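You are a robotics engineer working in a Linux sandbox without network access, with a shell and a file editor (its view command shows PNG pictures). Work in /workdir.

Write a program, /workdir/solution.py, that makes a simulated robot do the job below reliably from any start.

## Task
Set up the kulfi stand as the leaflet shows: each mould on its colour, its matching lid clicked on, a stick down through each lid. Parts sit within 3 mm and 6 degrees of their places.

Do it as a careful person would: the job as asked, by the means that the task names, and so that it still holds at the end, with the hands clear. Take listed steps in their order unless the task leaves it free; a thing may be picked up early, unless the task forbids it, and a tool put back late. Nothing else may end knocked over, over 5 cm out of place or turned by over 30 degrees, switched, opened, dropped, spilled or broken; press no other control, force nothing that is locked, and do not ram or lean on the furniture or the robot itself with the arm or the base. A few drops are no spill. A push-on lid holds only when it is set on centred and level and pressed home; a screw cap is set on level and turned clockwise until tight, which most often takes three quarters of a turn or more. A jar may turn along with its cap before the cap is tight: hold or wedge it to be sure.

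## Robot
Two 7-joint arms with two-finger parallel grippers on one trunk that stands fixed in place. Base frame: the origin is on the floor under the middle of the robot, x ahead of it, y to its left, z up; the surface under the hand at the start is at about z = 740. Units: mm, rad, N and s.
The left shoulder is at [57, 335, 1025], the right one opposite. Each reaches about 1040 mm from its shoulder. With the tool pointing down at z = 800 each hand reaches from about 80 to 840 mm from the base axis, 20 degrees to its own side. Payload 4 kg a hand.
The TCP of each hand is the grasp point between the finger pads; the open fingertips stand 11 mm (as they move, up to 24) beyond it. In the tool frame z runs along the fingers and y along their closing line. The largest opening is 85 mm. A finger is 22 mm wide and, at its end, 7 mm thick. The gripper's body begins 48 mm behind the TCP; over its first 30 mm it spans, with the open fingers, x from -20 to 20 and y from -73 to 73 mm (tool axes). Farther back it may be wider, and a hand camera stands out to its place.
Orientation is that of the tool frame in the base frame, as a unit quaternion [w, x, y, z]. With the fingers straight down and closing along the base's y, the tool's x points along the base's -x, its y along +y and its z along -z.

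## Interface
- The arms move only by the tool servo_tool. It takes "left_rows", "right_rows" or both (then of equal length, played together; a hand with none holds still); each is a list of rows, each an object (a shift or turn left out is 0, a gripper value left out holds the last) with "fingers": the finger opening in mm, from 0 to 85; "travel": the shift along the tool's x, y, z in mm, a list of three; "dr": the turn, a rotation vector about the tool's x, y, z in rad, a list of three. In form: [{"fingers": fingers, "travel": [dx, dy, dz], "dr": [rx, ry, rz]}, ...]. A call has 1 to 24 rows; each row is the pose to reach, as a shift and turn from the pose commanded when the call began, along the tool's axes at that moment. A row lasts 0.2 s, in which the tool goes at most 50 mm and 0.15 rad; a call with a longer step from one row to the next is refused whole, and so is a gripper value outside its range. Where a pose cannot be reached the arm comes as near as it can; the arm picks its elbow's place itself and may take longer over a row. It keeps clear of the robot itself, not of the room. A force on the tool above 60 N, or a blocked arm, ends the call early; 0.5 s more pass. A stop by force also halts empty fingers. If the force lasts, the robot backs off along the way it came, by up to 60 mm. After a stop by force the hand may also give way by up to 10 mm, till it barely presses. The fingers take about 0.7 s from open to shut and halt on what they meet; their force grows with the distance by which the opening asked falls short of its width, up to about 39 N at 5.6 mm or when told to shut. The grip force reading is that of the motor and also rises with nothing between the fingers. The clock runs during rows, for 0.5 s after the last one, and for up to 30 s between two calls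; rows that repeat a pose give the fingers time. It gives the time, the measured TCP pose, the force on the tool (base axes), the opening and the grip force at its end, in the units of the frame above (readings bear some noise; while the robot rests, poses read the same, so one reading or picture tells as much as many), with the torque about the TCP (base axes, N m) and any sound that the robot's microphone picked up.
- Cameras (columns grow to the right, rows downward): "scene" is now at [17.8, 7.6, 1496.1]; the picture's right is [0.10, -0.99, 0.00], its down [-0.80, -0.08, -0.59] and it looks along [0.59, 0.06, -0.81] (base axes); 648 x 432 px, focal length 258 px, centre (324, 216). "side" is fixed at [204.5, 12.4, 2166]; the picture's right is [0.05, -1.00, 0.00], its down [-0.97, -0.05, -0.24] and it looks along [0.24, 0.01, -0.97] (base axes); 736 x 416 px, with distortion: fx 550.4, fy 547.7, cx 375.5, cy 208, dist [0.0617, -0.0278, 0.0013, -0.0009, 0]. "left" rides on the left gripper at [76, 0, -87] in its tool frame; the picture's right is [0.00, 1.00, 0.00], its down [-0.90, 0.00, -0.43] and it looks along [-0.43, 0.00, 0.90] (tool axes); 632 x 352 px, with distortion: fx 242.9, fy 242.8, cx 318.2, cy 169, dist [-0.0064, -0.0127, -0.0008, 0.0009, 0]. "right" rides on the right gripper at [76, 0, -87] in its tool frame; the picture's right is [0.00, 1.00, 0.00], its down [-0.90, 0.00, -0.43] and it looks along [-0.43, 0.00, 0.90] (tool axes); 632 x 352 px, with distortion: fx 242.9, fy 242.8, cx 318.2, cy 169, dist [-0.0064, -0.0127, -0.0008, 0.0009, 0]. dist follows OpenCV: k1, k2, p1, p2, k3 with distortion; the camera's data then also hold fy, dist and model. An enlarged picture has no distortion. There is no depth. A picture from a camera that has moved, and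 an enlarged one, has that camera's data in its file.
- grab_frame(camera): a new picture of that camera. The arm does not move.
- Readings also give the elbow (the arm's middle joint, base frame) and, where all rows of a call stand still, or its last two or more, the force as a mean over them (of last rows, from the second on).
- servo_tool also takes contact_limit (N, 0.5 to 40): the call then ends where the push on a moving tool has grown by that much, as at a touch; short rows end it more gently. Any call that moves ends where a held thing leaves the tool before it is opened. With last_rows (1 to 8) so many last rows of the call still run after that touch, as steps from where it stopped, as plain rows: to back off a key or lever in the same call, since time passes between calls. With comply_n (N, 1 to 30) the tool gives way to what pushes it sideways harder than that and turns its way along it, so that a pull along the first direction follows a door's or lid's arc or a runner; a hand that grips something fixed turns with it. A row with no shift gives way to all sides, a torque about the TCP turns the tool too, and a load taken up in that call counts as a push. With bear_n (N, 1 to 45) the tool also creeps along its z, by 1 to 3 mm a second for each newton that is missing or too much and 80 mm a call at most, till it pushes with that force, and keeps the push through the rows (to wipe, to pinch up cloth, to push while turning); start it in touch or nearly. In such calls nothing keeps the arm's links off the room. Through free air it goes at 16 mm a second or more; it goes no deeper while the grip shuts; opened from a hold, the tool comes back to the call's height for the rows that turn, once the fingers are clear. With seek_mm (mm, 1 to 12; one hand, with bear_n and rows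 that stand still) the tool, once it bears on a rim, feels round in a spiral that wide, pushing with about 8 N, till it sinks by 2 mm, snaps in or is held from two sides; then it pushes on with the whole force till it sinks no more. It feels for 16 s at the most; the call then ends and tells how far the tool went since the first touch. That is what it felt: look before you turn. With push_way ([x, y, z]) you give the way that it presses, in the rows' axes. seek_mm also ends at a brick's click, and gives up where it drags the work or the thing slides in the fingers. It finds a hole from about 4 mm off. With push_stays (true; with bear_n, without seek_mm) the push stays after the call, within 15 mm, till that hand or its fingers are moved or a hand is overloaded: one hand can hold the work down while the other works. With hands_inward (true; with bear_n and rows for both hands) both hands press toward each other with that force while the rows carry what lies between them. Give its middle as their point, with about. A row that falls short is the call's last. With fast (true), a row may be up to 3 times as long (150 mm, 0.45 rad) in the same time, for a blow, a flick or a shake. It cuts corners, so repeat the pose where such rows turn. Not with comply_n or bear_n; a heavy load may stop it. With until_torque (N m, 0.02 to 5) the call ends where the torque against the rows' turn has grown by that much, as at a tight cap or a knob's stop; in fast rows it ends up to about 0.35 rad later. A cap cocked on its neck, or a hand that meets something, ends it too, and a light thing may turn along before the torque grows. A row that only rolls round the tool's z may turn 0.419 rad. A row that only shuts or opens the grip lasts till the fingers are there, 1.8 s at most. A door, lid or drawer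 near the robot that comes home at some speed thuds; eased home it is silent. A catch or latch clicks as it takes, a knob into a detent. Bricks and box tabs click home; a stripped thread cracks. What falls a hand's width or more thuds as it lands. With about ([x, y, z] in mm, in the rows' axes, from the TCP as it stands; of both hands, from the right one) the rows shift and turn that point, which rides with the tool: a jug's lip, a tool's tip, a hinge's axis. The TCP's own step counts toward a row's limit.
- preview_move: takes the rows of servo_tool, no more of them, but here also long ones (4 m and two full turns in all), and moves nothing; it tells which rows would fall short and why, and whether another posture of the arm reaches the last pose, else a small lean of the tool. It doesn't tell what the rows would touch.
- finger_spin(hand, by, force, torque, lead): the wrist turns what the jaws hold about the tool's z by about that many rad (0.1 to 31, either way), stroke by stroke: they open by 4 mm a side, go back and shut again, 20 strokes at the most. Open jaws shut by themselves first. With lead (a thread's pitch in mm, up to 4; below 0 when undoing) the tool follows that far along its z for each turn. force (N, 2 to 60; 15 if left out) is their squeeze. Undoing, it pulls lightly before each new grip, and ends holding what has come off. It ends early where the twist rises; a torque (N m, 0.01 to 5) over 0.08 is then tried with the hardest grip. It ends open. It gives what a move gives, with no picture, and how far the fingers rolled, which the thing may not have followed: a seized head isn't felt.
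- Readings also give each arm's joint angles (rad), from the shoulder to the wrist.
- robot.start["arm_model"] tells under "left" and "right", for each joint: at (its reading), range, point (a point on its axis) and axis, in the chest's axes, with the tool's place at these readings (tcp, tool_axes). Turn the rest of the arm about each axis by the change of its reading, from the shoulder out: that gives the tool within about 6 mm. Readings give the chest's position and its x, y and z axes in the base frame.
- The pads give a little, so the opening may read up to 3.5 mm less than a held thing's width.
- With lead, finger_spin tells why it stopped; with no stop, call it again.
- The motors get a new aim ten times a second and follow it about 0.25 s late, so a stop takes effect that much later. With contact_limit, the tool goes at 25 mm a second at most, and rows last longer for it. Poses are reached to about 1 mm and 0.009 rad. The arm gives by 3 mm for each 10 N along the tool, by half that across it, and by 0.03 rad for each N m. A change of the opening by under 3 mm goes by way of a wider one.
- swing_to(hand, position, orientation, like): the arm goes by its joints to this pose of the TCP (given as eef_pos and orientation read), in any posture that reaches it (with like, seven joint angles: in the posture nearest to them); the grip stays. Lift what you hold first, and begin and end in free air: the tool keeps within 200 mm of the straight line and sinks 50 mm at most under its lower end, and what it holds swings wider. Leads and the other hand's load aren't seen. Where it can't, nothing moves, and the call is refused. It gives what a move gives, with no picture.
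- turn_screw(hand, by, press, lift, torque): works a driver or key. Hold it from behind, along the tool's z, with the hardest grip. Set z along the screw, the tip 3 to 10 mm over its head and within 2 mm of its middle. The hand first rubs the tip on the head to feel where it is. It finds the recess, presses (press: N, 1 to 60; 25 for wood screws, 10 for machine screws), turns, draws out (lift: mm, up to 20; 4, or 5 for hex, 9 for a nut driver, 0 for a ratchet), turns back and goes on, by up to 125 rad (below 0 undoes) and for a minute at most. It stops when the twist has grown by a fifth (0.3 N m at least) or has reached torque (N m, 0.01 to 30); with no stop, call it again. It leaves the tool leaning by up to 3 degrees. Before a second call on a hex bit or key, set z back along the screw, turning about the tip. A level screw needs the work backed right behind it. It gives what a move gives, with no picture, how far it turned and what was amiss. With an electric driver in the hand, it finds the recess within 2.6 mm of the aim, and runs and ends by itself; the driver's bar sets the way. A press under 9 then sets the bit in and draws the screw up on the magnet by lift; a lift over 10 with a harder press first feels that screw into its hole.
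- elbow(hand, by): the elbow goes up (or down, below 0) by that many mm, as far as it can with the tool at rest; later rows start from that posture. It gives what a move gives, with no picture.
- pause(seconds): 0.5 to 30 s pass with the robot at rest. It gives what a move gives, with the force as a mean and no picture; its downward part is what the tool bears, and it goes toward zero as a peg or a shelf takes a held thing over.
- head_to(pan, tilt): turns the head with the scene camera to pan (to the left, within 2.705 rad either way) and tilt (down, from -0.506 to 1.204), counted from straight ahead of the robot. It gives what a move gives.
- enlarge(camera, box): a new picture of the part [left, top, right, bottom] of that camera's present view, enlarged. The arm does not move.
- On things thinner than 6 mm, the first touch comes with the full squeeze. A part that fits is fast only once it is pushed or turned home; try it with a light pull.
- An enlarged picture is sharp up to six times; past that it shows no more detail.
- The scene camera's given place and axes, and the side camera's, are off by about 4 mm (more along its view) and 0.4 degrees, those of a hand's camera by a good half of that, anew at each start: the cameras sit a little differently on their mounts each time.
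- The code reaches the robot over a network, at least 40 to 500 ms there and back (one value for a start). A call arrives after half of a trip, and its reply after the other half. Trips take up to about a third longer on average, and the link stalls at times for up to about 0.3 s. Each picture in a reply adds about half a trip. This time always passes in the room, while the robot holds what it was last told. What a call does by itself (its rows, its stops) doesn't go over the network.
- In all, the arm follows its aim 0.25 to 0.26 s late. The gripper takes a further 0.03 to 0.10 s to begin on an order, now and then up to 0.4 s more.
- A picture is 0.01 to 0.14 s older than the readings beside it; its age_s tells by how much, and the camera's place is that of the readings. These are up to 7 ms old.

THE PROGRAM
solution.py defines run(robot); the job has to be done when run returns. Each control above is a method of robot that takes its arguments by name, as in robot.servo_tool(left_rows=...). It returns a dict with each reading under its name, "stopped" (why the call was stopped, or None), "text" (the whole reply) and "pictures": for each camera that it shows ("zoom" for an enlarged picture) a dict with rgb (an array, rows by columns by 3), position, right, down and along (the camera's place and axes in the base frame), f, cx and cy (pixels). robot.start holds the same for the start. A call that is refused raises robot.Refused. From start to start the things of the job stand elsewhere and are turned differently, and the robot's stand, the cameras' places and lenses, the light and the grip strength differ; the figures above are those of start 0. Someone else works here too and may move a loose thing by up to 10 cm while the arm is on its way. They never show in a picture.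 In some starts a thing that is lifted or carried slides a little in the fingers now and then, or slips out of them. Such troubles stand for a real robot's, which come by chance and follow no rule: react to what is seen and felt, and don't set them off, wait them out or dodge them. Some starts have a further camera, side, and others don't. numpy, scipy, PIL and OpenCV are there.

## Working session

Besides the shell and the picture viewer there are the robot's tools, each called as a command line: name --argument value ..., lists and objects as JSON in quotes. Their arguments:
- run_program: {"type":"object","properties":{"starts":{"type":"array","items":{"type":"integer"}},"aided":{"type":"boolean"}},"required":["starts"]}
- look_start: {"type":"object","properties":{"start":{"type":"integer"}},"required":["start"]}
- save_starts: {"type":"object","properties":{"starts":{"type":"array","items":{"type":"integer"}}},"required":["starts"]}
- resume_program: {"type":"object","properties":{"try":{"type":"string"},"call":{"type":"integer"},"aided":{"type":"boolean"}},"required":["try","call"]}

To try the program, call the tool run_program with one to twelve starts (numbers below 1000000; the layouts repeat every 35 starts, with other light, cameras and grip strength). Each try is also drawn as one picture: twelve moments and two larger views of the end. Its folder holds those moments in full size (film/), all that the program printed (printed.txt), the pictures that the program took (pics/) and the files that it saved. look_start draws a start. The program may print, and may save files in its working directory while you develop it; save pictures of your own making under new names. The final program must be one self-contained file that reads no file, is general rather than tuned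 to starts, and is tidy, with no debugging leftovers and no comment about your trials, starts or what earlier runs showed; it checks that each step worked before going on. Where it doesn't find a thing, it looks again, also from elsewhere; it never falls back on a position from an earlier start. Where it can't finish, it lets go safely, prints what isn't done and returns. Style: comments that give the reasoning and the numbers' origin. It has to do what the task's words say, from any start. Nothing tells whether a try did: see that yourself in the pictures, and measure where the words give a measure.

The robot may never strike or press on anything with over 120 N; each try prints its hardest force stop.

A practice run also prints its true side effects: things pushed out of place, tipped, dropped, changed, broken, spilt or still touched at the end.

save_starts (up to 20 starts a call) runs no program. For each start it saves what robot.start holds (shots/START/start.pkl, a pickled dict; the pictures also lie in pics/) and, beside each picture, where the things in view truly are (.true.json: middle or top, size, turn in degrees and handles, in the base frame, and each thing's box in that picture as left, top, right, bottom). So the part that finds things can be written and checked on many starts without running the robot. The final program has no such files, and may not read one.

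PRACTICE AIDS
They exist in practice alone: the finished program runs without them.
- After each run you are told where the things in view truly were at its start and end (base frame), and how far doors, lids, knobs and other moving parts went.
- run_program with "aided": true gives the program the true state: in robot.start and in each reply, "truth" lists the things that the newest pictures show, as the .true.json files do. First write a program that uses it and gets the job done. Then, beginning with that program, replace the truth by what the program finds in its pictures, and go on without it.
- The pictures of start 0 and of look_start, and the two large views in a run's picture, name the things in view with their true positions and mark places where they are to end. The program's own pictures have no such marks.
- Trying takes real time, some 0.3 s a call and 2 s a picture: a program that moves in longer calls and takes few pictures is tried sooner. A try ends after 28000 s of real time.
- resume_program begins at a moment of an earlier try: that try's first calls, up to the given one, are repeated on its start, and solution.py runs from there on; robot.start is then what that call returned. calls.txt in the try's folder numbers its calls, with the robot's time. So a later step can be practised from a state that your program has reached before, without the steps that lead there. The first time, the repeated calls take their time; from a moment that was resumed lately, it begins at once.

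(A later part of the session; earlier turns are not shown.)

```bash
cd /workdir && for s in 1 15 5; do echo == $s; grep -B2 -A26 "STAND MOVED" runs/020_start$s/log.txt | tail -29 | grep -E "stand|STAND|JUDGED" | cut -c1-150 | head -9; done; echo; grep -h "fit .* stand" runs/020_start{1,3,5,15,17,18}/log.txt | awk '{print}' | cut -c1-140 | grep -v "n [0-9]\{4\}" | head -70
```

```text
== 1
[748 t1360] JUDGED 1 stick for the blue mould True [-0.2 -0.5  0.3] tilt 0.8  ERR [-0.9 -0.8  0.8] tilt 0
[754 t1373]     fit 751 stand [573.3   1.2 750.7] d [-1.1  0.5  0. ] tilt 0.0 sup 0.93 fill 0.93 n 212
[754 t1373] STAND MOVED [573.3   1.2 750.7] -90.37
[754 t1373] JUDGED 2 holder True [ 1.7 -0.3 -0.7] tilt 1.2  ERR [ 0.   0.9 -0.7] tilt 0
[754 t1373] JUDGED 2 orange mould False [ 1.5 -0.9  0.6] tilt 0.4  ERR [0.4 0.3 0.8] tilt 0
[754 t1373] JUDGED 2 green mould False [-0.7 -0.7  0.4] tilt 0.3  ERR [-2.2  0.5  0.6] tilt 0
[754 t1373] JUDGED 2 pink mould False [0.3 0.7 0.7] tilt 0.7  ERR [-1.6  0.9  0.9] tilt 0
[754 t1373] JUDGED 2 blue mould False [ 0.3 -1.4  0.6] tilt 0.2  ERR [-0.9 -0.2  0.8] tilt 0
[754 t1373] JUDGED 2 orange lid True [ 1.  -0.2 -0.1] tilt 0.1  ERR [-0.   1.  -0.4] tilt 0
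== 15
[692 t1000] JUDGED 1 stick for the blue mould True [ 0.9 -0.8  1.8] tilt 1.4  ERR [ 0.5 -0.7  1.3] tilt 2
[698 t1012]     fit 694 stand [469.3  23.4 750.7] d [-0.1 -1.7  0. ] tilt 0.0 sup 0.88 fill 1.00 n 224
[698 t1012] STAND MOVED [469.3  23.4 750.7] 11.27
[698 t1012] JUDGED 2 holder True [-0.3  0.9 -0.9] tilt 0.5  ERR [-1.  -1.7 -0.9] tilt 0
[698 t1012] JUDGED 2 orange mould False [-1.3  1.  -0.2] tilt 0.6  ERR [-0.2 -0.8  0. ] tilt 0
[698 t1012] JUDGED 2 green mould False [ 0.8 -1.  -0.2] tilt 0.3  ERR [ 0.7 -3.7  0. ] tilt 0
[698 t1012] JUDGED 2 pink mould False [-0.2  0.5  0.5] tilt 0.4  ERR [ 0.6 -1.   0.7] tilt 0
[698 t1012] JUDGED 2 blue mould False [1.6 0.6 0.2] tilt 0.4  ERR [ 1.1 -0.8  0.4] tilt 0
[698 t1012] JUDGED 2 orange lid True [-1.3  0.2 -1.1] tilt 0.9  ERR [-0.2 -1.5 -1.4] tilt 0
== 5
[112 t197]     fit 109 stand [543.2  99.1 750.7] d [ 0.5 -1.3  0. ] tilt 0.0 sup 0.97 fill 1.00 n 188
[112 t197] STAND MOVED [543.2  99.1 750.7] 4.03
[112 t197] JUDGED 2 orange mould True [-1.   1.8 -0.2] tilt 1.2  ERR [1.5 1.3 0. ] tilt 0
[133 t226] SURVEY 130 missing [] [('stand', 543, 99, 751, 0), ('leaflet', 869, 53, 740, 0), ('board wit', 710, 321, 750, 0), ('board wit', 708, -232, 

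[23 t59]     fit 10 stand [573.4   2.  750.7] d [ 4.5  0.2 -0. ] tilt 0.0 sup 0.58 fill 1.00 n 289
[43 t97]     fit 28 stand [573.5   0.2 750.7] d [-1.1 -0.3  0. ] tilt 0.0 sup 0.83 fill 1.00 n 289
[89 t191]     fit 89 stand [574.6   0.7 750.7] d [ 0.2 -0.   0. ] tilt 0.0 sup 1.00 fill 1.00 n 129
[124 t245]     fit 124 stand [574.1   1.  750.7] d [-0.3  0.4 -0. ] tilt 0.0 sup 0.92 fill 0.97 n 72
[211 t414]     fit 211 stand [573.9   1.1 750.7] d [-0.5  0.4  0. ] tilt 0.0 sup 1.00 fill 1.00 n 70
[240 t461]     fit 240 stand [574.4   0.8 750.7] d [ 0.   0.1 -0. ] tilt 0.0 sup 0.99 fill 1.00 n 73
[274 t519]     fit 274 stand [574.4   0.7 750.7] d [ 0.  0. -0.] tilt 0.0 sup 1.00 fill 1.00 n 58
[754 t1373]     fit 751 stand [573.3   1.2 750.7] d [-1.1  0.5  0. ] tilt 0.0 sup 0.93 fill 0.93 n 212
[19 t42]     fit 9 stand [576.5  52.6 750.7] d [2.9 2.3 0. ] tilt 0.0 sup 0.95 fill 1.00 n 289
[32 t67]     fit 22 stand [575.3  50.9 750.7] d [-0.2  0.8  0. ] tilt 0.0 sup 0.95 fill 1.00 n 287
[46 t87]     fit 46 stand [576.3  49.5 750.7] d [ 1.  -0.3  0. ] tilt 0.0 sup 0.93 fill 1.00 n 148
[66 t130]     fit 63 stand [574.8  49.5 750.7] d [-0.5 -0.3  0. ] tilt 0.0 sup 0.96 fill 1.00 n 212
[82 t154]     fit 82 stand [576.   49.9 750.7] d [ 0.7  0.1 -0. ] tilt 0.0 sup 1.00 fill 1.00 n 91
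[109 t193]     fit 109 stand [575.4  50.  750.7] d [ 0.1  0.2 -0. ] tilt 0.0 sup 0.86 fill 1.00 n 95
[132 t223]     fit 132 stand [575.4  49.4 750.7] d [ 0.1 -0.4 -0. ] tilt 0.0 sup 1.00 fill 1.00 n 78
[154 t252]     fit 154 stand [575.5  49.7 750.7] d [ 0.2 -0.   0. ] tilt 0.0 sup 0.95 fill 1.00 n 44
[618 t1026]     fit 615 stand [574.8  49.1 750.7] d [-0.5 -0.7 -0. ] tilt 0.0 sup 0.99 fill 1.00 n 212
[646 t1072]     fit 643 stand [574.9  49.4 750.7] d [-0.4 -0.4  0. ] tilt 0.0 sup 0.98 fill 1.00 n 206
[19 t46]     fit 9 stand [544.7  97.9 750.7] d [6.9 0.9 0. ] tilt 0.0 sup 0.91 fill 1.00 n 282
[32 t70]     fit 22 stand [541.3  96.4 750.7] d [-1.2 -4.4 -0. ] tilt 0.0 sup 0.86 fill 1.00 n 289
[69 t127]     fit 69 stand [542.8 100.3 750.7] d [ 0.1 -0.1 -0. ] tilt 0.0 sup 0.95 fill 1.00 n 134
[112 t197]     fit 109 stand [543.2  99.1 750.7] d [ 0.5 -1.3  0. ] tilt 0.0 sup 0.97 fill 1.00 n 188
[155 t265]     fit 155 stand [542.5  97.9 750.7] d [-0.7 -1.2  0. ] tilt 0.0 sup 1.00 fill 1.00 n 18
[185 t304]     fit 185 stand [542.5 100.9 750.7] d [-0.8  1.9 -0. ] tilt 0.0 sup 0.95 fill 1.00 n 76
[208 t334]     fit 208 stand [542.4 101.6 750.7] d [-0.9  2.5  0. ] tilt 0.0 sup 0.71 fill 1.00 n 34
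[649 t1043]     fit 646 stand [543.2  99.1 750.7] d [-0.   0.1  0. ] tilt 0.0 sup 0.92 fill 0.99 n 244
[25 t48]     fit 10 stand [555.5  36.3 750.7] d [ -9.6 -11.6   0. ] tilt 0.0 sup 0.77 fill 1.00 n 290
[49 t88]     fit 35 stand [472.6  23.4 750.7] d [ -7.5 -10.6   0. ] tilt 0.0 sup 0.83 fill 1.00 n 289
[69 t120]     fit 54 stand [469.6  25.9 750.7] d [0.  0.7 0. ] tilt 0.0 sup 0.99 fill 1.00 n 287
[124 t209]     fit 124 stand [470.4  25.  750.7] d [ 1.  -0.1  0. ] tilt 0.0 sup 0.99 fill 1.00 n 145
[155 t246]     fit 155 stand [470.3  25.  750.7] d [ 0.9 -0.1  0. ] tilt 0.0 sup 0.94 fill 1.00 n 72
[170 t270]     fit 167 stand [469.6  25.1 750.7] d [ 0.2 -0.   0. ] tilt 0.0 sup 0.93 fill 1.00 n 246
[259 t414]     fit 259 stand [468.5  25.  750.7] d [-0.9 -0.1  0. ] tilt 0.0 sup 0.99 fill 1.00 n 98
[288 t455]     fit 288 stand [469.7  24.9 750.7] d [ 0.3 -0.1  0. ] tilt 0.0 sup 0.97 fill 1.00 n 97
[322 t508]     fit 322 stand [468.7  25.1 750.7] d [-0.7  0.1 -0. ] tilt 0.0 sup 1.00 fill 0.92 n 69
[698 t1012]     fit 694 stand [469.3  23.4 750.7] d [-0.1 -1.7  0. ] tilt 0.0 sup 0.88 fill 1.00 n 224
[738 t1075]     fit 734 stand [469.4  23.7 750.7] d [0.1 0.3 0. ] tilt 0.0 sup 0.94 fill 1.00 n 220
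[775 t1136]     fit 772 stand [469.4  23.7 750.7] d [0.1 0.3 0. ] tilt 0.0 sup 0.95 fill 1.00 n 220
[25 t59]     fit 11 stand [623.7   1.9 750.7] d [ 4.1 -1.9 -0. ] tilt 0.0 sup 0.69 fill 1.00 n 288
[43 t95]     fit 29 stand [622.5  -1.3 750.7] d [-2.7 -1.3 -0. ] tilt 0.0 sup 0.57 fill 1.00 n 288
[65 t132]     fit 65 stand [625.   -0.8 750.7] d [ 0.  -0.4 -0. ] tilt 0.0 sup 0.98 fill 1.00 n 183
[99 t191]     fit 99 stand [625.5  -0.1 750.7] d [0.6 0.2 0. ] tilt 0.0 sup 1.00 fill 1.00 n 84
[114 t221]     fit 111 stand [625.1  -0.1 750.7] d [0.2 0.3 0. ] tilt 0.0 sup 0.83 fill 1.00 n 205
[133 t253]     fit 133 stand [625.   -0.5 750.7] d [ 0.  -0.1  0. ] tilt 0.0 sup 1.00 fill 1.00 n 80
[149 t286]     fit 146 stand [624.4  -0.6 750.7] d [-0.6 -0.2  0. ] tilt 0.0 sup 0.94 fill 1.00 n 190
[173 t326]     fit 173 stand [625.3   0.1 750.7] d [0.3 0.4 0. ] tilt 0.0 sup 1.00 fill 1.00 n 73
[203 t376]     fit 203 stand [624.8   0.3 750.7] d [-0.2  0.7  0. ] tilt 0.0 sup 0.96 fill 1.00 n 69
[744 t1395]     fit 740 stand [625.1   0.  750.7] d [ 0.1  0.4 -0. ] tilt 0.0 sup 0.92 fill 1.00 n 220
[751 t1409]     fit 746 stand [625.2  -0.2 750.7] d [ 0.3  0.2 -0. ] tilt 0.0 sup 0.91 fill 1.00 n 185
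[19 t43]     fit 9 stand [568.5  21.2 750.7] d [11.  -4.1 -0. ] tilt 0.0 sup 0.88 fill 1.00 n 283
[32 t68]     fit 22 stand [568.7  22.8 750.7] d [1.6 2.8 0. ] tilt 0.0 sup 0.58 fill 1.00 n 285
[46 t90]     fit 46 stand [566.6  19.6 750.7] d [-0.5 -0.2 -0. ] tilt 0.0 sup 0.89 fill 1.00 n 137
[70 t128]     fit 70 stand [567.3  20.2 750.7] d [0.3 0.4 0. ] tilt 0.0 sup 0.95 fill 1.00 n 94
[91 t161]     fit 91 stand [567.2  19.8 750.7] d [0.2 0.  0. ] tilt 0.0 sup 0.98 fill 1.00 n 47
[115 t195]     fit 115 stand [567.4  20.7 750.7] d [0.4 0.9 0. ] tilt 0.0 sup 0.94 fill 1.00 n 71
[142 t236]     fit 142 stand [567.6  20.4 750.7] d [ 0.6  0.6 -0. ] tilt 0.0 sup 0.81 fill 0.99 n 43
[506 t868]     fit 503 stand [567.   19.5 750.7] d [-0.1 -0.3  0. ] tilt 0.0 sup 0.90 fill 1.00 n 243
```

```bash
cd /workdir && sed -n '/STAND MOVED \[469/,$p' runs/020_start15/log.txt | grep -v "   fit" | cut -c1-150 | grep -v "mould False\|lid True\|holder"; echo; sed -n '/fit 615 stand/,$p' runs/020_start3/log.txt | grep -v "   fit" | cut -c1-150 | grep -v "mould False\|lid True\|holder"; echo;  sed -n '/fit 740 stand/,$p' runs/020_start17/log.txt | grep -v "   fit" | cut -c1-150 | grep -v "mould False\|lid True\|holder"
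```

```text
[698 t1012] STAND MOVED [469.3  23.4 750.7] 11.27
[698 t1012] JUDGED 2 stick for the orange mould True [-0.9  0.7 -0.9] tilt 0.6  ERR [ 0.2 -1.1 -0.4] tilt 0
[698 t1012] JUDGED 2 stick for the green mould True [-0.7  2.  -3.7] tilt 0.3  ERR [-0.8 -1.6 -3.2] tilt 0
[698 t1012] JUDGED 2 stick for the pink mould True [-1.7  0.6 -0.6] tilt 1.0  ERR [-1.  -2.  -0.1] tilt 0
[698 t1012] JUDGED 2 stick for the blue mould True [-0.3  0.8 -1.2] tilt 1.8  ERR [-0.8 -0.7 -1.7] tilt 2
[704 t1023]   seen stick for the green mould [437.6  20.1 818.8] tilt 0  ERR [-1.4 -0.9 -3.2] tilt 0
[708 t1027]   last look [ 0.3 -0.  -0. ]
[708 t1027]   settle err [ 0.1  0.4 -0.8] [0.2 0.2 0.1]
[709 t1030]   sink to 881.3 at 881.2 touched False F [-0.3  0.2  1.1]
[710 t1032]   grip 0 -> 5.8 F [-0.5  0.1  0. ]
[711 t1034] FETCHED stick for the green mould right lean -0 cost 0.0 [-0.7  0.  11.9] 
[715 t1037]   in hand [0.8 0.6 8.3] lean -0.2 -0.0  ERR [ 0.8 -0.2  0.7] tilt 0
[722 t1044]   settle err [-0.3 -0.3  1.2] [-0.   0.1  0.1]
[724 t1052]   sink to 869.3 at 881.6 touched True F [-1.   0.1 -0.9]
[725 t1053]   grip 16.0 -> 16.0 F [1.  0.5 0.3]
[729 t1057] JUDGED 1 stick for the green mould True [ 0.1  2.1 -1.3] tilt 0.3  ERR [ 1.  -0.6 -1.8] tilt 1
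[738 t1075] JUDGED 2 stick for the orange mould True [-1.2  1.  -1.8] tilt 0.6  ERR [-0.1 -0.8 -1.3] tilt 0
[738 t1075] JUDGED 2 stick for the green mould True [-0.5  1.9 -2.7] tilt 0.2  ERR [ 0.4 -0.7 -3.2] tilt 1
[738 t1075] JUDGED 2 stick for the pink mould True [-1.5  1.  -0.7] tilt 0.6  ERR [-0.8 -1.5 -0.2] tilt 0
[738 t1075] JUDGED 2 stick for the blue mould True [ 0.   0.9 -0.9] tilt 2.1  ERR [-0.5 -0.5 -1.4] tilt 2
[743 t1086]   seen stick for the green mould [438.2  19.3 819.8] tilt 0  ERR [ 0.2 -0.7 -3.2] tilt 1
[747 t1089]   last look [ 0.4 -0.  -0. ]
[748 t1091]   settle err [0.  0.4 0.6] [ 0.1 -0.3 -0.2]
[749 t1093]   sink to 882.2 at 881.6 touched False F [ 0.5 -0.6  0.1]
[750 t1095]   grip 0 -> 5.6 F [-0.1  0.3  0.7]
[751 t1098] FETCHED stick for the green mould right lean -0 cost 0.0 [-0.6  0.  11.3] 
[755 t1101]   in hand [0.4 0.4 8.2] lean -1.3 -0.1  ERR [ 0.1 -0.7  0.6] tilt 1
[761 t1107]   settle err [-0.5 -0.1 -0. ] [-0.3 -0.1  0.1]
[763 t1114]   sink to 869.2 at 881.4 touched True F [ 0.8 -0.2  0.3]
[764 t1116]   grip 16.0 -> 16.0 F [-0.5  0.  -0.2]
[767 t1118] JUDGED 1 stick for the green mould True [ 1.1  1.4 -1.3] tilt 0.4  ERR [ 0.  -0.2 -1.8] tilt 1
[775 t1136] JUDGED 2 stick for the orange mould True [-1.1  0.6 -1.7] tilt 0.6  ERR [-0.  -1.1 -1.2] tilt 0
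[775 t1136] JUDGED 2 stick for the green mould True [ 0.6  1.3 -3.3] tilt 0.5  ERR [-0.5 -0.4 -3.8] tilt 1
[775 t1136] JUDGED 2 stick for the pink mould True [-1.4  1.  -0.6] tilt 0.6  ERR [-0.7 -1.5 -0.1] tilt 0
[775 t1136] JUDGED 2 stick for the blue mould True [-0.2  0.7 -1.2] tilt 1.4  ERR [-0.6 -0.7 -1.7] tilt 2
[782 t1152]   seen stick for the green mould [439.2  18.  819.2] tilt 1  ERR [-0.8 -1.  -3.8] tilt 1
[785 t1155]   last look [ 0.4  0.1 -0. ]
[787 t1158]   settle err [ 0.4 -0.1 -0.2] [0.2 0.2 0.1]
[788 t1160]   sink to 881.6 at 881.2 touched False F [0.  1.2 0.7]
[789 t1162]   grip 0 -> 5.5 F [-0.1  0.2  0.1]
[791 t1166] FETCHED stick for the green mould right lean -0 cost 0.1 [-1.1  0.  11.5] 
[796 t1170]   in hand [-0.9  0.2 19.1] lean 3.1 -0.3  ERR [-0.7 -0.8  3.4] tilt 3
[802 t1176]   settle err [-0.4  0.5 -0.5] [-0.2  0.2  0.2]
[804 t1183]   sink to 880.1 at 896.7 touched True F [0.4 0.2 0.4]
[805 t1184]   grip 16.0 -> 16.2 F [-0.3  0.8 -1. ]
[809 t1188] JUDGED 1 stick for the green mould True [ 0.6  1.4 -1.7] tilt 0.8  ERR [-0.5 -1.3 -2.2] tilt 1
[812 t1195] PRINT The kulfi stand is set up.

[618 t1026] JUDGED 2 stick for the orange mould True [-0.3  0.2 -1.9] tilt 0.1  ERR [ 0.1 -1.1 -1.4] tilt 0
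[618 t1026] JUDGED 2 stick for the green mould True [ 0.7 -2.  -3. ] tilt 0.5  ERR [ 0.  -2.2 -2.5] tilt 0
[618 t1026] JUDGED 2 stick for the pink mould True [-1.3 -0.6 -1.5] tilt 0.4  ERR [ 0.  -1.8 -1. ] tilt 0
[618 t1026] JUDGED 2 stick for the blue mould True [-0.9 -1.5 -1.6] tilt 0.1  ERR [ 1.4 -0.7 -2.1] tilt 1
[621 t1032]   seen stick for the green mould [576.3  79.9 819.5] tilt 1  ERR [ 0.3 -1.1 -2.5] tilt 0
[624 t1035]   last look [ 1.  -2.5 -0. ]
[625 t1037]   settle err [-0.1  0.2 -0.5] [ 0.1 -0.  -0.2]
[626 t1040]   sink to 882.0 at 882.3 touched False F [0.  0.1 0.7]
[627 t1042]   grip 0 -> 5.6 F [-0.7  0.5  0.6]
[628 t1044] FETCHED stick for the green mould left lean -0 cost 0.0 [ 0.1  0.  12.3] 
[631 t1046]   in hand [-2.   0.3 10.4] lean -0.4 -0.0  ERR [ 0.   0.4 -0.2] tilt 1
[635 t1050]   settle err [-0.  -0.2 -0.2] [-0.1  0.   0. ]
[637 t1057]   sink to 871.4 at 882.3 touched True F [-0.2  0.7  0.5]
[638 t1059]   grip 16.0 -> 15.9 F [0.  0.6 0.1]
[641 t1062] JUDGED 1 stick for the green mould True [ 0.7 -0.9 -2.6] tilt 0.2  ERR [ 0.1 -0.1 -2.1] tilt 0
[646 t1072] JUDGED 2 stick for the orange mould True [-0.3 -0.  -0.7] tilt 0.1  ERR [ 0.1 -1.2 -0.2] tilt 0
[646 t1072] JUDGED 2 stick for the green mould True [ 0.7 -1.9 -2.1] tilt 0.3  ERR [ 0.1 -1.1 -1.6] tilt 0
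[646 t1072] JUDGED 2 stick for the pink mould True [-1.3 -0.3 -1. ] tilt 0.3  ERR [ 0.  -1.5 -0.5] tilt 0
[646 t1072] JUDGED 2 stick for the blue mould True [-1.1 -1.  -0.6] tilt 0.3  ERR [ 1.1 -0.2 -1.1] tilt 1
[648 t1079] PRINT The kulfi stand is set up.

[744 t1395] JUDGED 2 stick for the orange mould True [-0.4 -0.1 -1.7] tilt 0.4  ERR [ 0.6 -0.5 -2.2] tilt 1
[744 t1395] JUDGED 2 stick for the green mould True [ 0.4 -0.5 -2.5] tilt 0.3  ERR [ 0.4 -0.9 -2. ] tilt 0
[744 t1395] JUDGED 2 stick for the pink mould True [ 0.3  0.7 -1.4] tilt 1.6  ERR [ 0.3  0.3 -1.9] tilt 2
[751 t1409] JUDGED 2 stick for the blue mould True [-0.1 -0.8 -2.1] tilt 0.4  ERR [ 0.8 -1.2 -2.6] tilt 1
[755 t1419] PRINT The kulfi stand is set up.
```

```bash
cd /workdir/dev; ls; wc -l p*.py; cat build.sh; cat p1_base.py p1b_dims.py
```

```text
build.sh
col.py
e.py
ed.py
fit1.py
g.py
lg.sh
lib.py
mkresume.py
old013
old015
old017
old019
p1_base.py
p1b_dims.py
p2_vision.py
p3_arm.py
p4_scene.py
p5_plan.py
p6_job.py
p9_dev.py
show.py
t1.py
t10.py
t11.py
t12.py
t13.py
t14.py
t15.py
t16.py
t17.py
t18.py
t19.py
t2.py
t20.py
t21.py
t3.py
t4.py
t5.py
t6.py
t7.py
t8.py
t9.py
x0.py
x_collect.py
x_fine.py
x_phys.py
x_side.py
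   104 p1_base.py
    27 p1b_dims.py
   532 p2_vision.py
   279 p3_arm.py
   393 p4_scene.py
   353 p5_plan.py
   645 p6_job.py
    98 p9_dev.py
  2431 total
#!/bin/sh
cd /workdir/dev
cat p1_base.py p1b_dims.py p2_vision.py p3_arm.py p4_scene.py p5_plan.py p6_job.py > ../solution.py
[ "$1" = final ] || sed "s/@CHAOS@/$1/" p9_dev.py >> ../solution.py
python3 -m py_compile ../solution.py && wc -l ../solution.py
import itertools
from functools import lru_cache

import cv2
import numpy as np
from scipy import ndimage
from scipy.spatial import ConvexHull
from scipy.spatial.transform import Rotation

UP = np.array([0.0, 0.0, 1.0])
TAU = 2 * np.pi


class Trouble(Exception):
    """A step did not work out; the caller looks at the table afresh."""


# ---------------------------------------------------------------------------
# Poses
# ---------------------------------------------------------------------------

def unit(v):
    v = np.asarray(v, float)
    return v / np.maximum(np.linalg.norm(v, axis=-1, keepdims=True), 1e-12)


def turn(rotvec):
    return Rotation.from_rotvec(rotvec).as_matrix()


def rotvec_of(R):
    return Rotation.from_matrix(R).as_rotvec()


def swing(a, b):
    """Rotation vector of the shortest turn from direction a to direction b."""
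    c = np.cross(a, b)
    s = np.linalg.norm(c)
    if s < 1e-9:
        return np.zeros(3) if np.dot(a, b) > 0 else np.pi * unit(np.cross(a, [0.6, 0.8, 0.1]))
    return c / s * np.arctan2(s, np.dot(a, b))


def angle_between(a, b):
    return float(np.arccos(np.clip(np.dot(unit(a), unit(b)), -1, 1)))


def wrap(a):
    return (a + np.pi) % TAU - np.pi


class Pose:
    """A place p and axes R (columns); a * b chains them, a(points) maps points."""

    def __init__(self, p=(0, 0, 0), R=None):
        self.p = np.array(p, float)
        self.R = np.eye(3) if R is None else np.array(R, float)

    def __mul__(self, other):
        return Pose(self(other.p), self.R @ other.R)

    def __call__(self, points):
        return np.asarray(points, float) @ self.R.T + self.p

    def inverse(self):
        return Pose(-self.R.T @ self.p, self.R.T)

    def shifted(self, by):
        return Pose(self.p + by, self.R)

    def raised(self, by):
        return self.shifted(by * UP)

    @property
    def axis(self):
        return self.R[:, 2]

    @property
    def yaw(self):
        return float(np.arctan2(self.R[1, 0], self.R[0, 0]))

    @property
    def tilt(self):
        return angle_between(self.axis, UP)


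def level(p, yaw=0.0):
    return Pose(p, turn(yaw * UP))


def along(p, axis):
    """Pose of a round thing with its foot at p and this axis. Its y is level."""
    return Pose(p, turn(np.arctan2(axis[1], axis[0]) * UP) @ turn([0, angle_between(axis, UP), 0]))


def pointing_down(heading):
    """Tool axes with the fingers down and the hand camera looking along heading."""
    return turn(heading * UP) @ np.diag([-1.0, 1.0, -1.0])


def lean_and_heading(R):
    lean = swing(-UP, R[:, 2])
    x = turn(-lean) @ R[:, 0]
    return lean, np.arctan2(-x[1], -x[0])
# ---------------------------------------------------------------------------
# The set's dimensions (mm), measured in calibrated close-ups. Lengths and
# widths of plates (_L, _W) are halves, counted from the middle.
# ---------------------------------------------------------------------------

TABLE = 740.0
TABLE_X, TABLE_Y = (200.0, 1030.0), (-760.0, 760.0)   # where things are looked for
COLOURS = ("orange", "green", "pink", "blue")   # in their order along the stand
SEATS = (-93.0, -31.0, 31.0, 93.0)
STAND_L, STAND_W, STAND_T = 148.0, 45.0, 10.7
STRIPE_L, STRIPE_W = 43.0, 19.75
RING_R, RING_H = 19.0, 4.0
POST_X, POST_R, POST_H, PIN_R, PIN_TOP = 133.0, 8.0, 46.3, 3.5, 60.3
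HOLDER_L, HOLDER_W, HOLDER_T = 146.0, 28.0, 4.0
HOLE_R, PIN_HOLE_R = 20.35, 4.6
MOULD_H, MOULD_R, MOULD_FOOT_R, MOULD_MOUTH_R, MOULD_CONE_H = 85.0, 21.4, 11.85, 19.65, 74.2
MOULD_SLOPE = np.arctan((MOULD_R - MOULD_FOOT_R) / MOULD_CONE_H)
LID_R, LID_H, LID_MOUTH_R, LID_DEPTH, LID_HOLE_R = 25.13, 12.0, 23.1, 9.0, 3.8
COLLAR_R, COLLAR_MOUTH_R, COLLAR_TOP = 7.5, 5.75, 21.0
LID_SEAT = 76.5      # of a clicked lid's lower rim above the mould's foot
STICK_R, STICK_LENGTH = 3.0, 135.0
STICK_SEAT = 4.3     # of a stick's tip above the mould's foot
BOARD_W, BOARD_L, BOARD_T = 90.0, 155.0, 10.0
BOARD_ROW = (-114.0, -38.0, 38.0, 114.0)   # sockets for sticks on one board, rings on the other
SOCKET_X, SOCKET_R, SOCKET_H = 51.5, 11.0, 28.0
BOARD_RING_X, BOARD_RING_R, BOARD_RING_H = -50.5, 21.0, 8.0
LEAFLET_W, LEAFLET_H, LEAFLET_BACK = 210.0, 265.0, 130.0
```

```bash
cd /workdir/dev; cat p4_scene.py
```

```text
# ---------------------------------------------------------------------------
# The table and what stands on it
# ---------------------------------------------------------------------------

OFF_MM, OFF_RAD = 3.0, np.radians(6)   # what the task allows
WELL_MM = 2.2                          # that, less the error of measuring
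LOW = TABLE + STAND_T + POST_H - 1     # what is no higher can get under the holder


class Relief:
    """Heights of what stands on the table, on a grid of 2 mm."""
    CELL, CORNER, SIZE = 2.0, np.array([0.0, -1000.0]), (650, 1000)

    def __init__(self, blocks):
        height = np.full(self.SIZE, TABLE, np.float32)
        for block in sorted(blocks, key=lambda block: block[:, 2].max()):
            cells = ((block[:, :2] - self.CORNER) / self.CELL).round().astype(np.int32)
            cv2.fillConvexPoly(height, cv2.convexHull(cells[:, ::-1].copy()), float(block[:, 2].max()))
        self._grown = {0: height}

    def read(self, grid, points):
        cells = ((points[..., :2] - self.CORNER) / self.CELL).round().astype(int)
        cells = np.clip(cells, 0, np.subtract(self.SIZE, 1))
        return grid[cells[..., 0], cells[..., 1]]

    def under(self, points, margin=0):
        """The greatest height within `margin` mm of each point."""
        if margin not in self._grown:
            size = 2 * int(margin / self.CELL) + 1
            shape = cv2.MORPH_ELLIPSE if margin <= 30 else cv2.MORPH_RECT   # a wide disc takes long
            self._grown[margin] = cv2.dilate(self._grown[0], cv2.getStructuringElement(shape, (size, size)))
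        return self.read(self._grown[margin], points)

    def lift(self, points, margin):
        """How far the points must rise to be above all that; below 0 if they have room to spare."""
        return float((self.under(points, margin) - points[..., 2]).max())

    def elbow_room(self, points):
        """How far bare table extends round each point."""
        bare = (self._grown[0] <= TABLE).astype(np.uint8)
        return self.CELL * self.read(cv2.distanceTransform(bare, cv2.DIST_L2, 5), points)


class Solids:
    """Convex blocks as they are: unlike a relief, they leave room under the holder."""
    NEAR = 10.0

    def __init__(self, blocks):
        self.blocks = [(block.min(0) - self.NEAR, block.max(0) + self.NEAR, ConvexHull(block).equations)
                       for block in blocks]

    def room(self, points):
        """About the least distance from the points to the blocks, if less than NEAR; below 0 within one."""
        room = self.NEAR
        for low, high, planes in self.blocks:
            near = points[((points > low) & (points < high)).all(1)]
            room = (near @ planes[:, :3].T + planes[:, 3]).max(1).min(initial=room)
        return room


class Thing:
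    """pose is where it was last seen, or None. A part has a seat on the stand, and is done when in it."""

    def __init__(self, name, shape, seat=None, base=None):
        self.name, self.shape, self.seat = name, shape, seat
        self.base = base       # the part that has to be in place before it
        self.socket = None     # y of the socket that a stick is taken to stand in
        self.astray = None     # about where it fell or was missed; it may rest anyhow near there
        self.clicked = False   # a lid that is fast on its mould
        self.botched = []      # the holds with which the fingers have missed it
        self.pose, self.done, self.tries, self.misses = None, False, 0, 0

    def blocks(self):
        return [] if self.pose is None else [self.pose(block) for block in self.shape.blocks]

    @property
    def middle(self):
        return self.pose(self.shape.middle)

    @property
    def body(self):
        return self.pose(self.shape.body)

    def lose(self):
        self.astray, self.pose, self.socket, self.done = self.middle, None, None, False


def lying(heading, slope, height):
    """A round thing on its side, its axis rising by slope, its foot's middle at that height."""
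    return along([0, 0, height], turn(heading * UP) @ [np.cos(slope), 0, np.sin(slope)])


def tipped(pose, about, rotvec):
    """The pose, turned about a point of its own."""
    R = turn(rotvec) @ pose.R
    return Pose(pose(about) - R @ about, R)


def directions(n):
    """So many directions spread evenly over the sphere (a Fibonacci spiral), the upward ones first."""
    z, spin = np.linspace(1, -1, n), np.arange(n) * np.pi * (3 - np.sqrt(5))
    return np.stack([np.sqrt(1 - z * z) * np.cos(spin), np.sqrt(1 - z * z) * np.sin(spin), z], 1)


def distinct(shape, scored, count):
    """The best few of (score, pose) that are not nearly the same."""
    poses = []
    for _, pose in sorted(scored, key=lambda item: -item[0]):
        if len(poses) < count and all(np.linalg.norm(pose(shape.middle) - other(shape.middle)) > 20
                                      or abs(pose(shape.body) - other(shape.body)).max() > 25 for other in poses):
            poses.append(pose)
    return poses


class Scene:
    # Reaches of a fit (mm): they start at the likely error of the guess and end near a pixel's size.
    FROM_AFAR, FROM_NEAR, FINE = (9, 6, 4, 2.5, 2), (8, 5, 3, 1.5, 0.8, 0.6), (4, 3, 1.5, 0.8, 0.6)
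    UNCALIBRATED = (24, 18, 12) + FROM_AFAR   # three times the scene camera's 4 mm and 0.4 degrees at a metre

    def __init__(self):
        self.stand, self.leaflet = Thing("stand", Stand()), Thing("leaflet", Leaflet())
        self.boards = [Thing("board with sockets", Board(SOCKET_X, SOCKET_R, SOCKET_H)),
                       Thing("board with rings", Board(BOARD_RING_X, BOARD_RING_R, BOARD_RING_H))]
        self.holder = Thing("holder", Holder(), Pose([0, 0, POST_H + HOLDER_T]))
        self.moulds, self.lids, self.sticks = [], [], []
        for colour, x, socket in zip(COLOURS, SEATS, BOARD_ROW):
            self.moulds.append(Thing(f"{colour} mould", Mould(colour), Pose([x, 0, 0]), self.holder))
            self.lids.append(Thing(f"{colour} lid", Lid(colour), Pose([x, 0, LID_SEAT]), self.moulds[-1]))
            self.sticks.append(Thing(f"stick for the {colour} mould", Stick(), Pose([x, 0, STICK_SEAT]), self.lids[-1]))
            self.sticks[-1].socket = socket
        self.steps = [[self.holder], self.moulds, self.lids, self.sticks]   # as the leaflet numbers them
        self.parts = sum(self.steps, [])
        self.things = [self.stand, self.leaflet] + self.boards + self.parts

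    # -- What is where -------------------------------------------------------

    def home(self, part):
        return self.stand.pose * part.seat

    def offset(self, part):
        return part.middle - self.home(part)(part.shape.middle)

    def is_home(self, part, mm=OFF_MM):
        spin = abs(np.sin(part.pose.yaw - self.stand.pose.yaw)) if part is self.holder else 0
        return np.linalg.norm(self.offset(part)) < mm and max(part.pose.tilt, spin) < OFF_RAD

    def blocks(self, but=(), tops=(0, np.inf)):
        """Of all things but these, the blocks whose tops are within that range of heights."""
        return [block for thing in self.things if thing not in but for block in thing.blocks()
                if tops[0] <= block[:, 2].max() < tops[1]]

    def relief(self, but=()):
        return Relief(self.blocks(but))

    def is_roofed(self, part):
        """Whether a part lies under something, so that it can't be lifted."""
        return part.body[:, 2].max() < LOW and self.relief([part]).lift(part.pose(part.shape.core), 0) > POST_H

    def ground(self, point, margin=0.0):
        """Height of the table or board under a point, or within the margin of it."""
        on_board = any((abs(board.pose.inverse()(point)[:2]) < [BOARD_W + margin, BOARD_L + margin]).all()
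                       for board in self.boards if board.pose)
        return TABLE + BOARD_T * on_board

    def move_stand(self, pose):
        """What is on the stand goes with it."""
        for part in self.parts:
            if part.done or part.clicked:
                part.pose = pose * self.stand.pose.inverse() * part.pose
        self.stand.pose = pose

    def rests(self, part, height, steps):
        """The ways in which a part can be put on something flat at this height, with so many headings."""
        headings = np.arange(steps) * TAU / steps
        if part is self.holder:
            return [level([0, 0, height + HOLDER_T], yaw / 2) for yaw in headings]
        if part in self.sticks:
            return [lying(h, slope, height + STICK_R) for slope in (0, 0.5, 1.0) for h in headings]
        if part in self.moulds:
            return [level([0, 0, height])] + [lying(h, MOULD_SLOPE, height + MOULD_FOOT_R) for h in headings]
        # A lid is top-heavy: on its edge it falls over backward, unless it leans forward by 0.35 rad or more.
        leaning = [lying(h, slope, height + LID_R * np.cos(slope) + gap)
                   for slope, gap in ((0.6, 0), (0.5, 8), (0.5, 16)) for h in headings]
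        return [level([0, 0, height]), along([0, 0, height + COLLAR_TOP], -UP)] + leaning

    def ways_to_rest(self, thing):
        """The ways in which a thing usually rests, and the grid (mm) to try them on."""
        half_way = TABLE + BOARD_T / 2   # between the table and the boards
        headings = np.arange(48) * TAU / 48
        if thing is self.stand:
            return [level([0, 0, TABLE + STAND_T], yaw) for yaw in headings], 8
        if thing is self.leaflet:
            return [level([0, 0, TABLE], yaw) for yaw in np.arange(-0.36, 0.37, 0.06)], 10
        if thing in self.boards:
            # Sockets and rings are on the sides that face each other: x points to the robot's right.
            return [level([0, 0, TABLE + BOARD_T], -yaw) for yaw in headings[4:21]], 14
        if thing in self.lids:
            return [level([0, 0, half_way])], 4
        if thing in self.sticks:
            return [lying(h, 0, half_way + STICK_R) for h in np.arange(60) * np.pi / 60], 3
        return self.rests(thing, half_way, 24), 5

    def grounded(self, part, pose):
        """One camera tells heights badly, so a part is put down on what lies under it."""
        middle = pose(part.shape.middle)
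        if part in self.lids and pose.tilt > np.pi / 2:
            return along([*middle[:2], self.ground(middle) + COLLAR_TOP], -UP)
        if part in self.lids:   # across a board's edge it leans
            return level([*middle[:2], (self.ground(middle) + self.ground(middle, LID_R)) / 2])
        if part is self.holder:
            return level([*middle[:2], self.ground(middle) + HOLDER_T], pose.yaw)
        if pose.tilt < np.pi / 4:
            return level([*middle[:2], self.ground(middle)])
        heading = np.arctan2(pose.axis[1], pose.axis[0])
        if part in self.sticks:
            return self.draped(part, middle, heading)
        rest = lying(heading, MOULD_SLOPE, self.ground(middle) + MOULD_FOOT_R)
        return rest.shifted((middle - rest(part.shape.middle)) * [1, 1, 0])

    def draped(self, stick, middle, heading):
        """A lying stick rests on the low things under it, with its middle as far down as they let it."""
        low = Relief(self.blocks([stick], (0, LOW)))
        reach, slopes = np.linspace(-1, 1, 68) * STICK_LENGTH / 2, np.linspace(-0.4, 0.4, 161)
        heights = low.under(middle + reach[:, None] * lying(heading, 0, 0).axis)
        middles = (heights - slopes[:, None] * reach).max(1) + STICK_R
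        rest = lying(heading, np.arctan(slopes[middles.argmin()]), 0)
        return rest.shifted([*middle[:2], middles.min()] - rest(Stick.middle))

    def rests_plainly(self, thing):
        """Whether it is in one of the usual ways on the table or a board, as far as is known."""
        if thing not in self.parts or not thing.pose:
            return True
        plain = self.grounded(thing, thing.pose)
        lean = 0.4 if thing in self.lids else 0.11 if thing in self.sticks else 0.06
        return abs(plain(thing.shape.middle) - thing.middle)[2] < 6 and angle_between(plain.axis, thing.pose.axis) < lean

    # -- Measuring -----------------------------------------------------------

    def measure(self, thing, guess, views, reaches, slack=FREE, frame=None, calibrate=None):
        """Fits a thing to the pictures, leaving out what other things hide. Flat bases hide nothing."""
        blocks = [block for other in self.things if other is not thing
                  for block in other.blocks()[other is self.stand or other in self.boards:]]
        for view in views:
            view.screen(blocks, guess(2 * thing.shape.body - thing.shape.middle), 1.0)
        result = fit(thing.shape, guess, views, reaches, slack, frame, calibrate)
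        if thing in self.sticks and result.pose.tilt > np.pi / 4 and not frame:
            result = fit(thing.shape, slid_into_place(result.pose, views), views, reaches[1:], slack)
        for view in views:
            view.screens = []
        return result

    def find_near(self, thing, guess, views):
        """Fits a thing that rests plainly, about as guessed."""
        if thing not in self.parts:
            return self.measure(thing, guess, views, self.UNCALIBRATED, FLAT)
        rough = self.measure(thing, guess, views, self.FROM_AFAR[:3], (30, 30, 3, 0.03, 0.03, 0.5))
        height, lean = (0.7, 0.15) if thing in self.lids else (0.02, 1e-4) if thing in self.sticks else (0.7, 0.02)
        return self.measure(thing, self.grounded(thing, rough.pose), views, self.FROM_AFAR[1:],
                            (30, 30, height, lean, lean, 0.5))

    def measure_closely(self, part, views):
        """Fits a loose part to close-ups."""
        if part in self.sticks:   # too thin for its width to tell its distance
            slack = FLAT if abs(part.pose.axis[2]) < 0.5 else (9, 9, 0.5, 0.02, 0.02, 0.2)
            return self.measure(part, part.pose, views, self.FROM_NEAR, slack)
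        found = self.measure(part, part.pose, views, self.FROM_NEAR, (30, 30, 5, 0.2, 0.2, 0.5))
        if part in self.lids and (found.support < 0.85 or found.pose.tilt > 0.06):
            # A leaning lid has the outline of one that leans the other way, or is upside down.
            flat = level(found.pose(Lid.middle) - Lid.middle)
            guesses = [flat] + [tipped(flat, Lid.middle, lean) for lean in circle(0.3, 0, n=6)]
            guesses += [tipped(guess, Lid.middle, np.pi * guess.R[:, 0]) for guess in guesses + [found.pose]]
            for k, guess in enumerate(guesses):
                if k < 7 or found.support < 0.8:
                    other = self.measure(part, guess, views, self.FROM_NEAR[1:], (9, 9, 5, 0.15, 0.15, 0.5))
                    found = max(found, other, key=lambda f: f.support)
        return found

    def remeasure(self, part, views):
        """Fits a part that was set in its seat. Tells whether the pictures bear that out."""
        if part in self.sticks:
            # It passes through the lid's collar, which leaves it only its height and a little lean.
            collar = part.base.pose(LID_H * UP)
            guess = level([*collar[:2], self.home(part).p[2]])
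            found = self.measure(part, guess, views, self.FROM_NEAR, (0.6, 0.6, 4, 0.02, 0.02, 0.1))
        else:
            found = self.measure(part, part.pose, views, self.FROM_NEAR[1:], (4, 4, 2, 0.05, 0.05, 0.05))
        if found.good():
            part.pose = found.pose
        return found.good()

    def shows_stranger(self, view, point):
        """Whether a patch of a part's colour lies near the point where no known thing is."""
        near = np.zeros_like(view.hidden)
        view.paint(near, circle(100, TABLE + BOARD_T, n=16) + point * [1, 1, 0], 1)
        view.paint(near, self.stand.pose(Stand.body), 0, 6.0)
        for colour in COLOURS:
            patch = ((view.shade("deep " + colour) > 0.5) & (near > view.hidden)).astype(np.uint8)
            for block in self.showing(colour, [thing for thing in self.things if thing.pose]):
                view.paint(patch, block, 0, 9.0)
            if patch.sum() / view.scale(point) ** 2 > 500:   # a quarter of a lid, in square mm
                return True
        return False

    # -- Finding -------------------------------------------------------------

    def showing(self, material, known):
        """Blocks of those known things that could be taken for this material."""
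        for other in known:
            if other is self.stand and material in COLOURS:
                x = SEATS[COLOURS.index(material)]
                yield other.pose(box((x - STRIPE_W, x + STRIPE_W), (-STRIPE_L, STRIPE_L), (0, RING_H)))
            elif (other is self.leaflet or other.shape.material == material
                  or (other is self.stand and material in ("white", "paper"))):
                yield other.body

    def sight(self, shape, view, known):
        """The view, and how much each pixel that no known thing explains looks like the shape's materials."""
        shades = {material: view.shade(material).copy() for material, _ in shape.cores()}
        for material, shade in shades.items():
            for block in self.showing(material, known):
                view.paint(shade, block, 0.3, 3.0)
        return view, shades

    @staticmethod
    def best_of(thing, fits, known):
        """The pose of the best good fit that is not on top of a known thing of the same kind, or None."""
        shape = thing.shape
        twins = [other.middle for other in known
                 if type(other.shape) is type(shape) and other.shape.material == shape.material]
        fits = [f for f in fits if f.good() and all(np.linalg.norm(twin - f.pose(shape.middle)) > 12 for twin in twins)]
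        # An upright mould has nearly the outline of one that lies pointing away, and is likelier.
        return max(fits, key=lambda f: f.support + f.fill - 0.03 * f.pose.tilt).pose if fits else None

    def locate(self, thing, views, known):
        """Looks for a plainly resting thing where it was, and then all over the table. Gives its pose, or None.

        known: the things that have been found in these pictures already."""
        if thing.socket is not None and self.boards[0].pose:
            # From afar the sticks hide one another; the close look before the grip decides.
            return level(self.boards[0].pose([SOCKET_X, thing.socket, 0]))
        found = thing.pose and self.best_of(thing, [self.find_near(thing, thing.pose, views)], known)
        if found:
            return found
        rests, grid = self.ways_to_rest(thing)
        places = lattice(TABLE_X, TABLE_Y, (0, 0), grid)
        spots = [spot for view in views
                 for spot in hunt(thing.shape, [self.sight(thing.shape, view, known)], rests, places, grid)]
        guesses = distinct(thing.shape, spots, 5)
        if thing in self.moulds:
            guesses += distinct(thing.shape, [spot for spot in spots if spot[1].tilt == 0], 1)
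        return self.best_of(thing, [self.find_near(thing, guess, views) for guess in guesses], known)

    def locate_freely(self, part, views, spot, radius):
        """Looks for a part that may rest anyhow, on anything near the spot, in views from different sides."""
        shape, known = part.shape, [thing for thing in self.things if thing.pose and thing is not part]
        if part is self.holder:
            turns = [turn(yaw * UP) @ turn([roll, pitch, 0]) for yaw in np.arange(0, np.pi, np.pi / 24)
                     for pitch in (0, 0.2, -0.2) for roll in (0, 0.6, -0.6)]
        else:
            axes = directions(1200)[:620] if part in self.sticks else directions(100)
            turns = [turn(swing(UP, axis)) for axis in axes]
        grid = 4 if part in self.sticks else 6
        places = lattice(*((c - radius, c + radius) for c in spot[:2]), (TABLE + 3, TABLE + 160), grid)
        # Its middle is at most half its size above whatever bears it.
        places = places[places[:, 2] < self.relief([part]).under(places, 60) + min(70, abs(shape.body).max())]
        # It may have fallen onto the stand, or even into its seat.
        others = [thing for thing in known if thing is not self.stand or part is not self.holder]
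        spots = hunt(shape, [self.sight(shape, view, others) for view in views],
                     [Pose(-R @ shape.middle, R) for R in turns], places, grid)
        guesses = distinct(shape, spots, 10) + [self.home(part)]
        fits = [self.measure(part, guess, views, self.FROM_AFAR + (1.5, 1.2)) for guess in guesses]
        if part in self.sticks:   # the slope of one that lies in line with the cameras hardly shows
            fits += [self.find_near(part, self.grounded(part, guess), views) for guess in guesses if guess.axis[2] < 0.5]
        return self.best_of(part, [f for f in fits if f.pose(shape.body)[:, 2].min() > TABLE - 5], known)

    def survey(self, views, things):
        """Brings these things' poses up to date. Gives those that the pictures don't show."""
        known, missing = [thing for thing in self.things if thing.pose and thing not in things], []
        for thing in things:
            pose = self.locate(thing, views, known)
            if not pose:
                missing.append(thing)
                continue
            known.append(thing)
            if thing is not self.stand or not thing.pose:
                thing.pose = pose
            elif abs(pose(thing.shape.body) - thing.body).max() > 8:
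                self.move_stand(pose)   # short of that, the hand cameras know better
            if thing is self.boards[1] and self.boards[0].pose and self.boards[0].pose.p[1] < pose.p[1]:
                self.boards[0].pose, thing.pose = pose, self.boards[0].pose
        return missing
```

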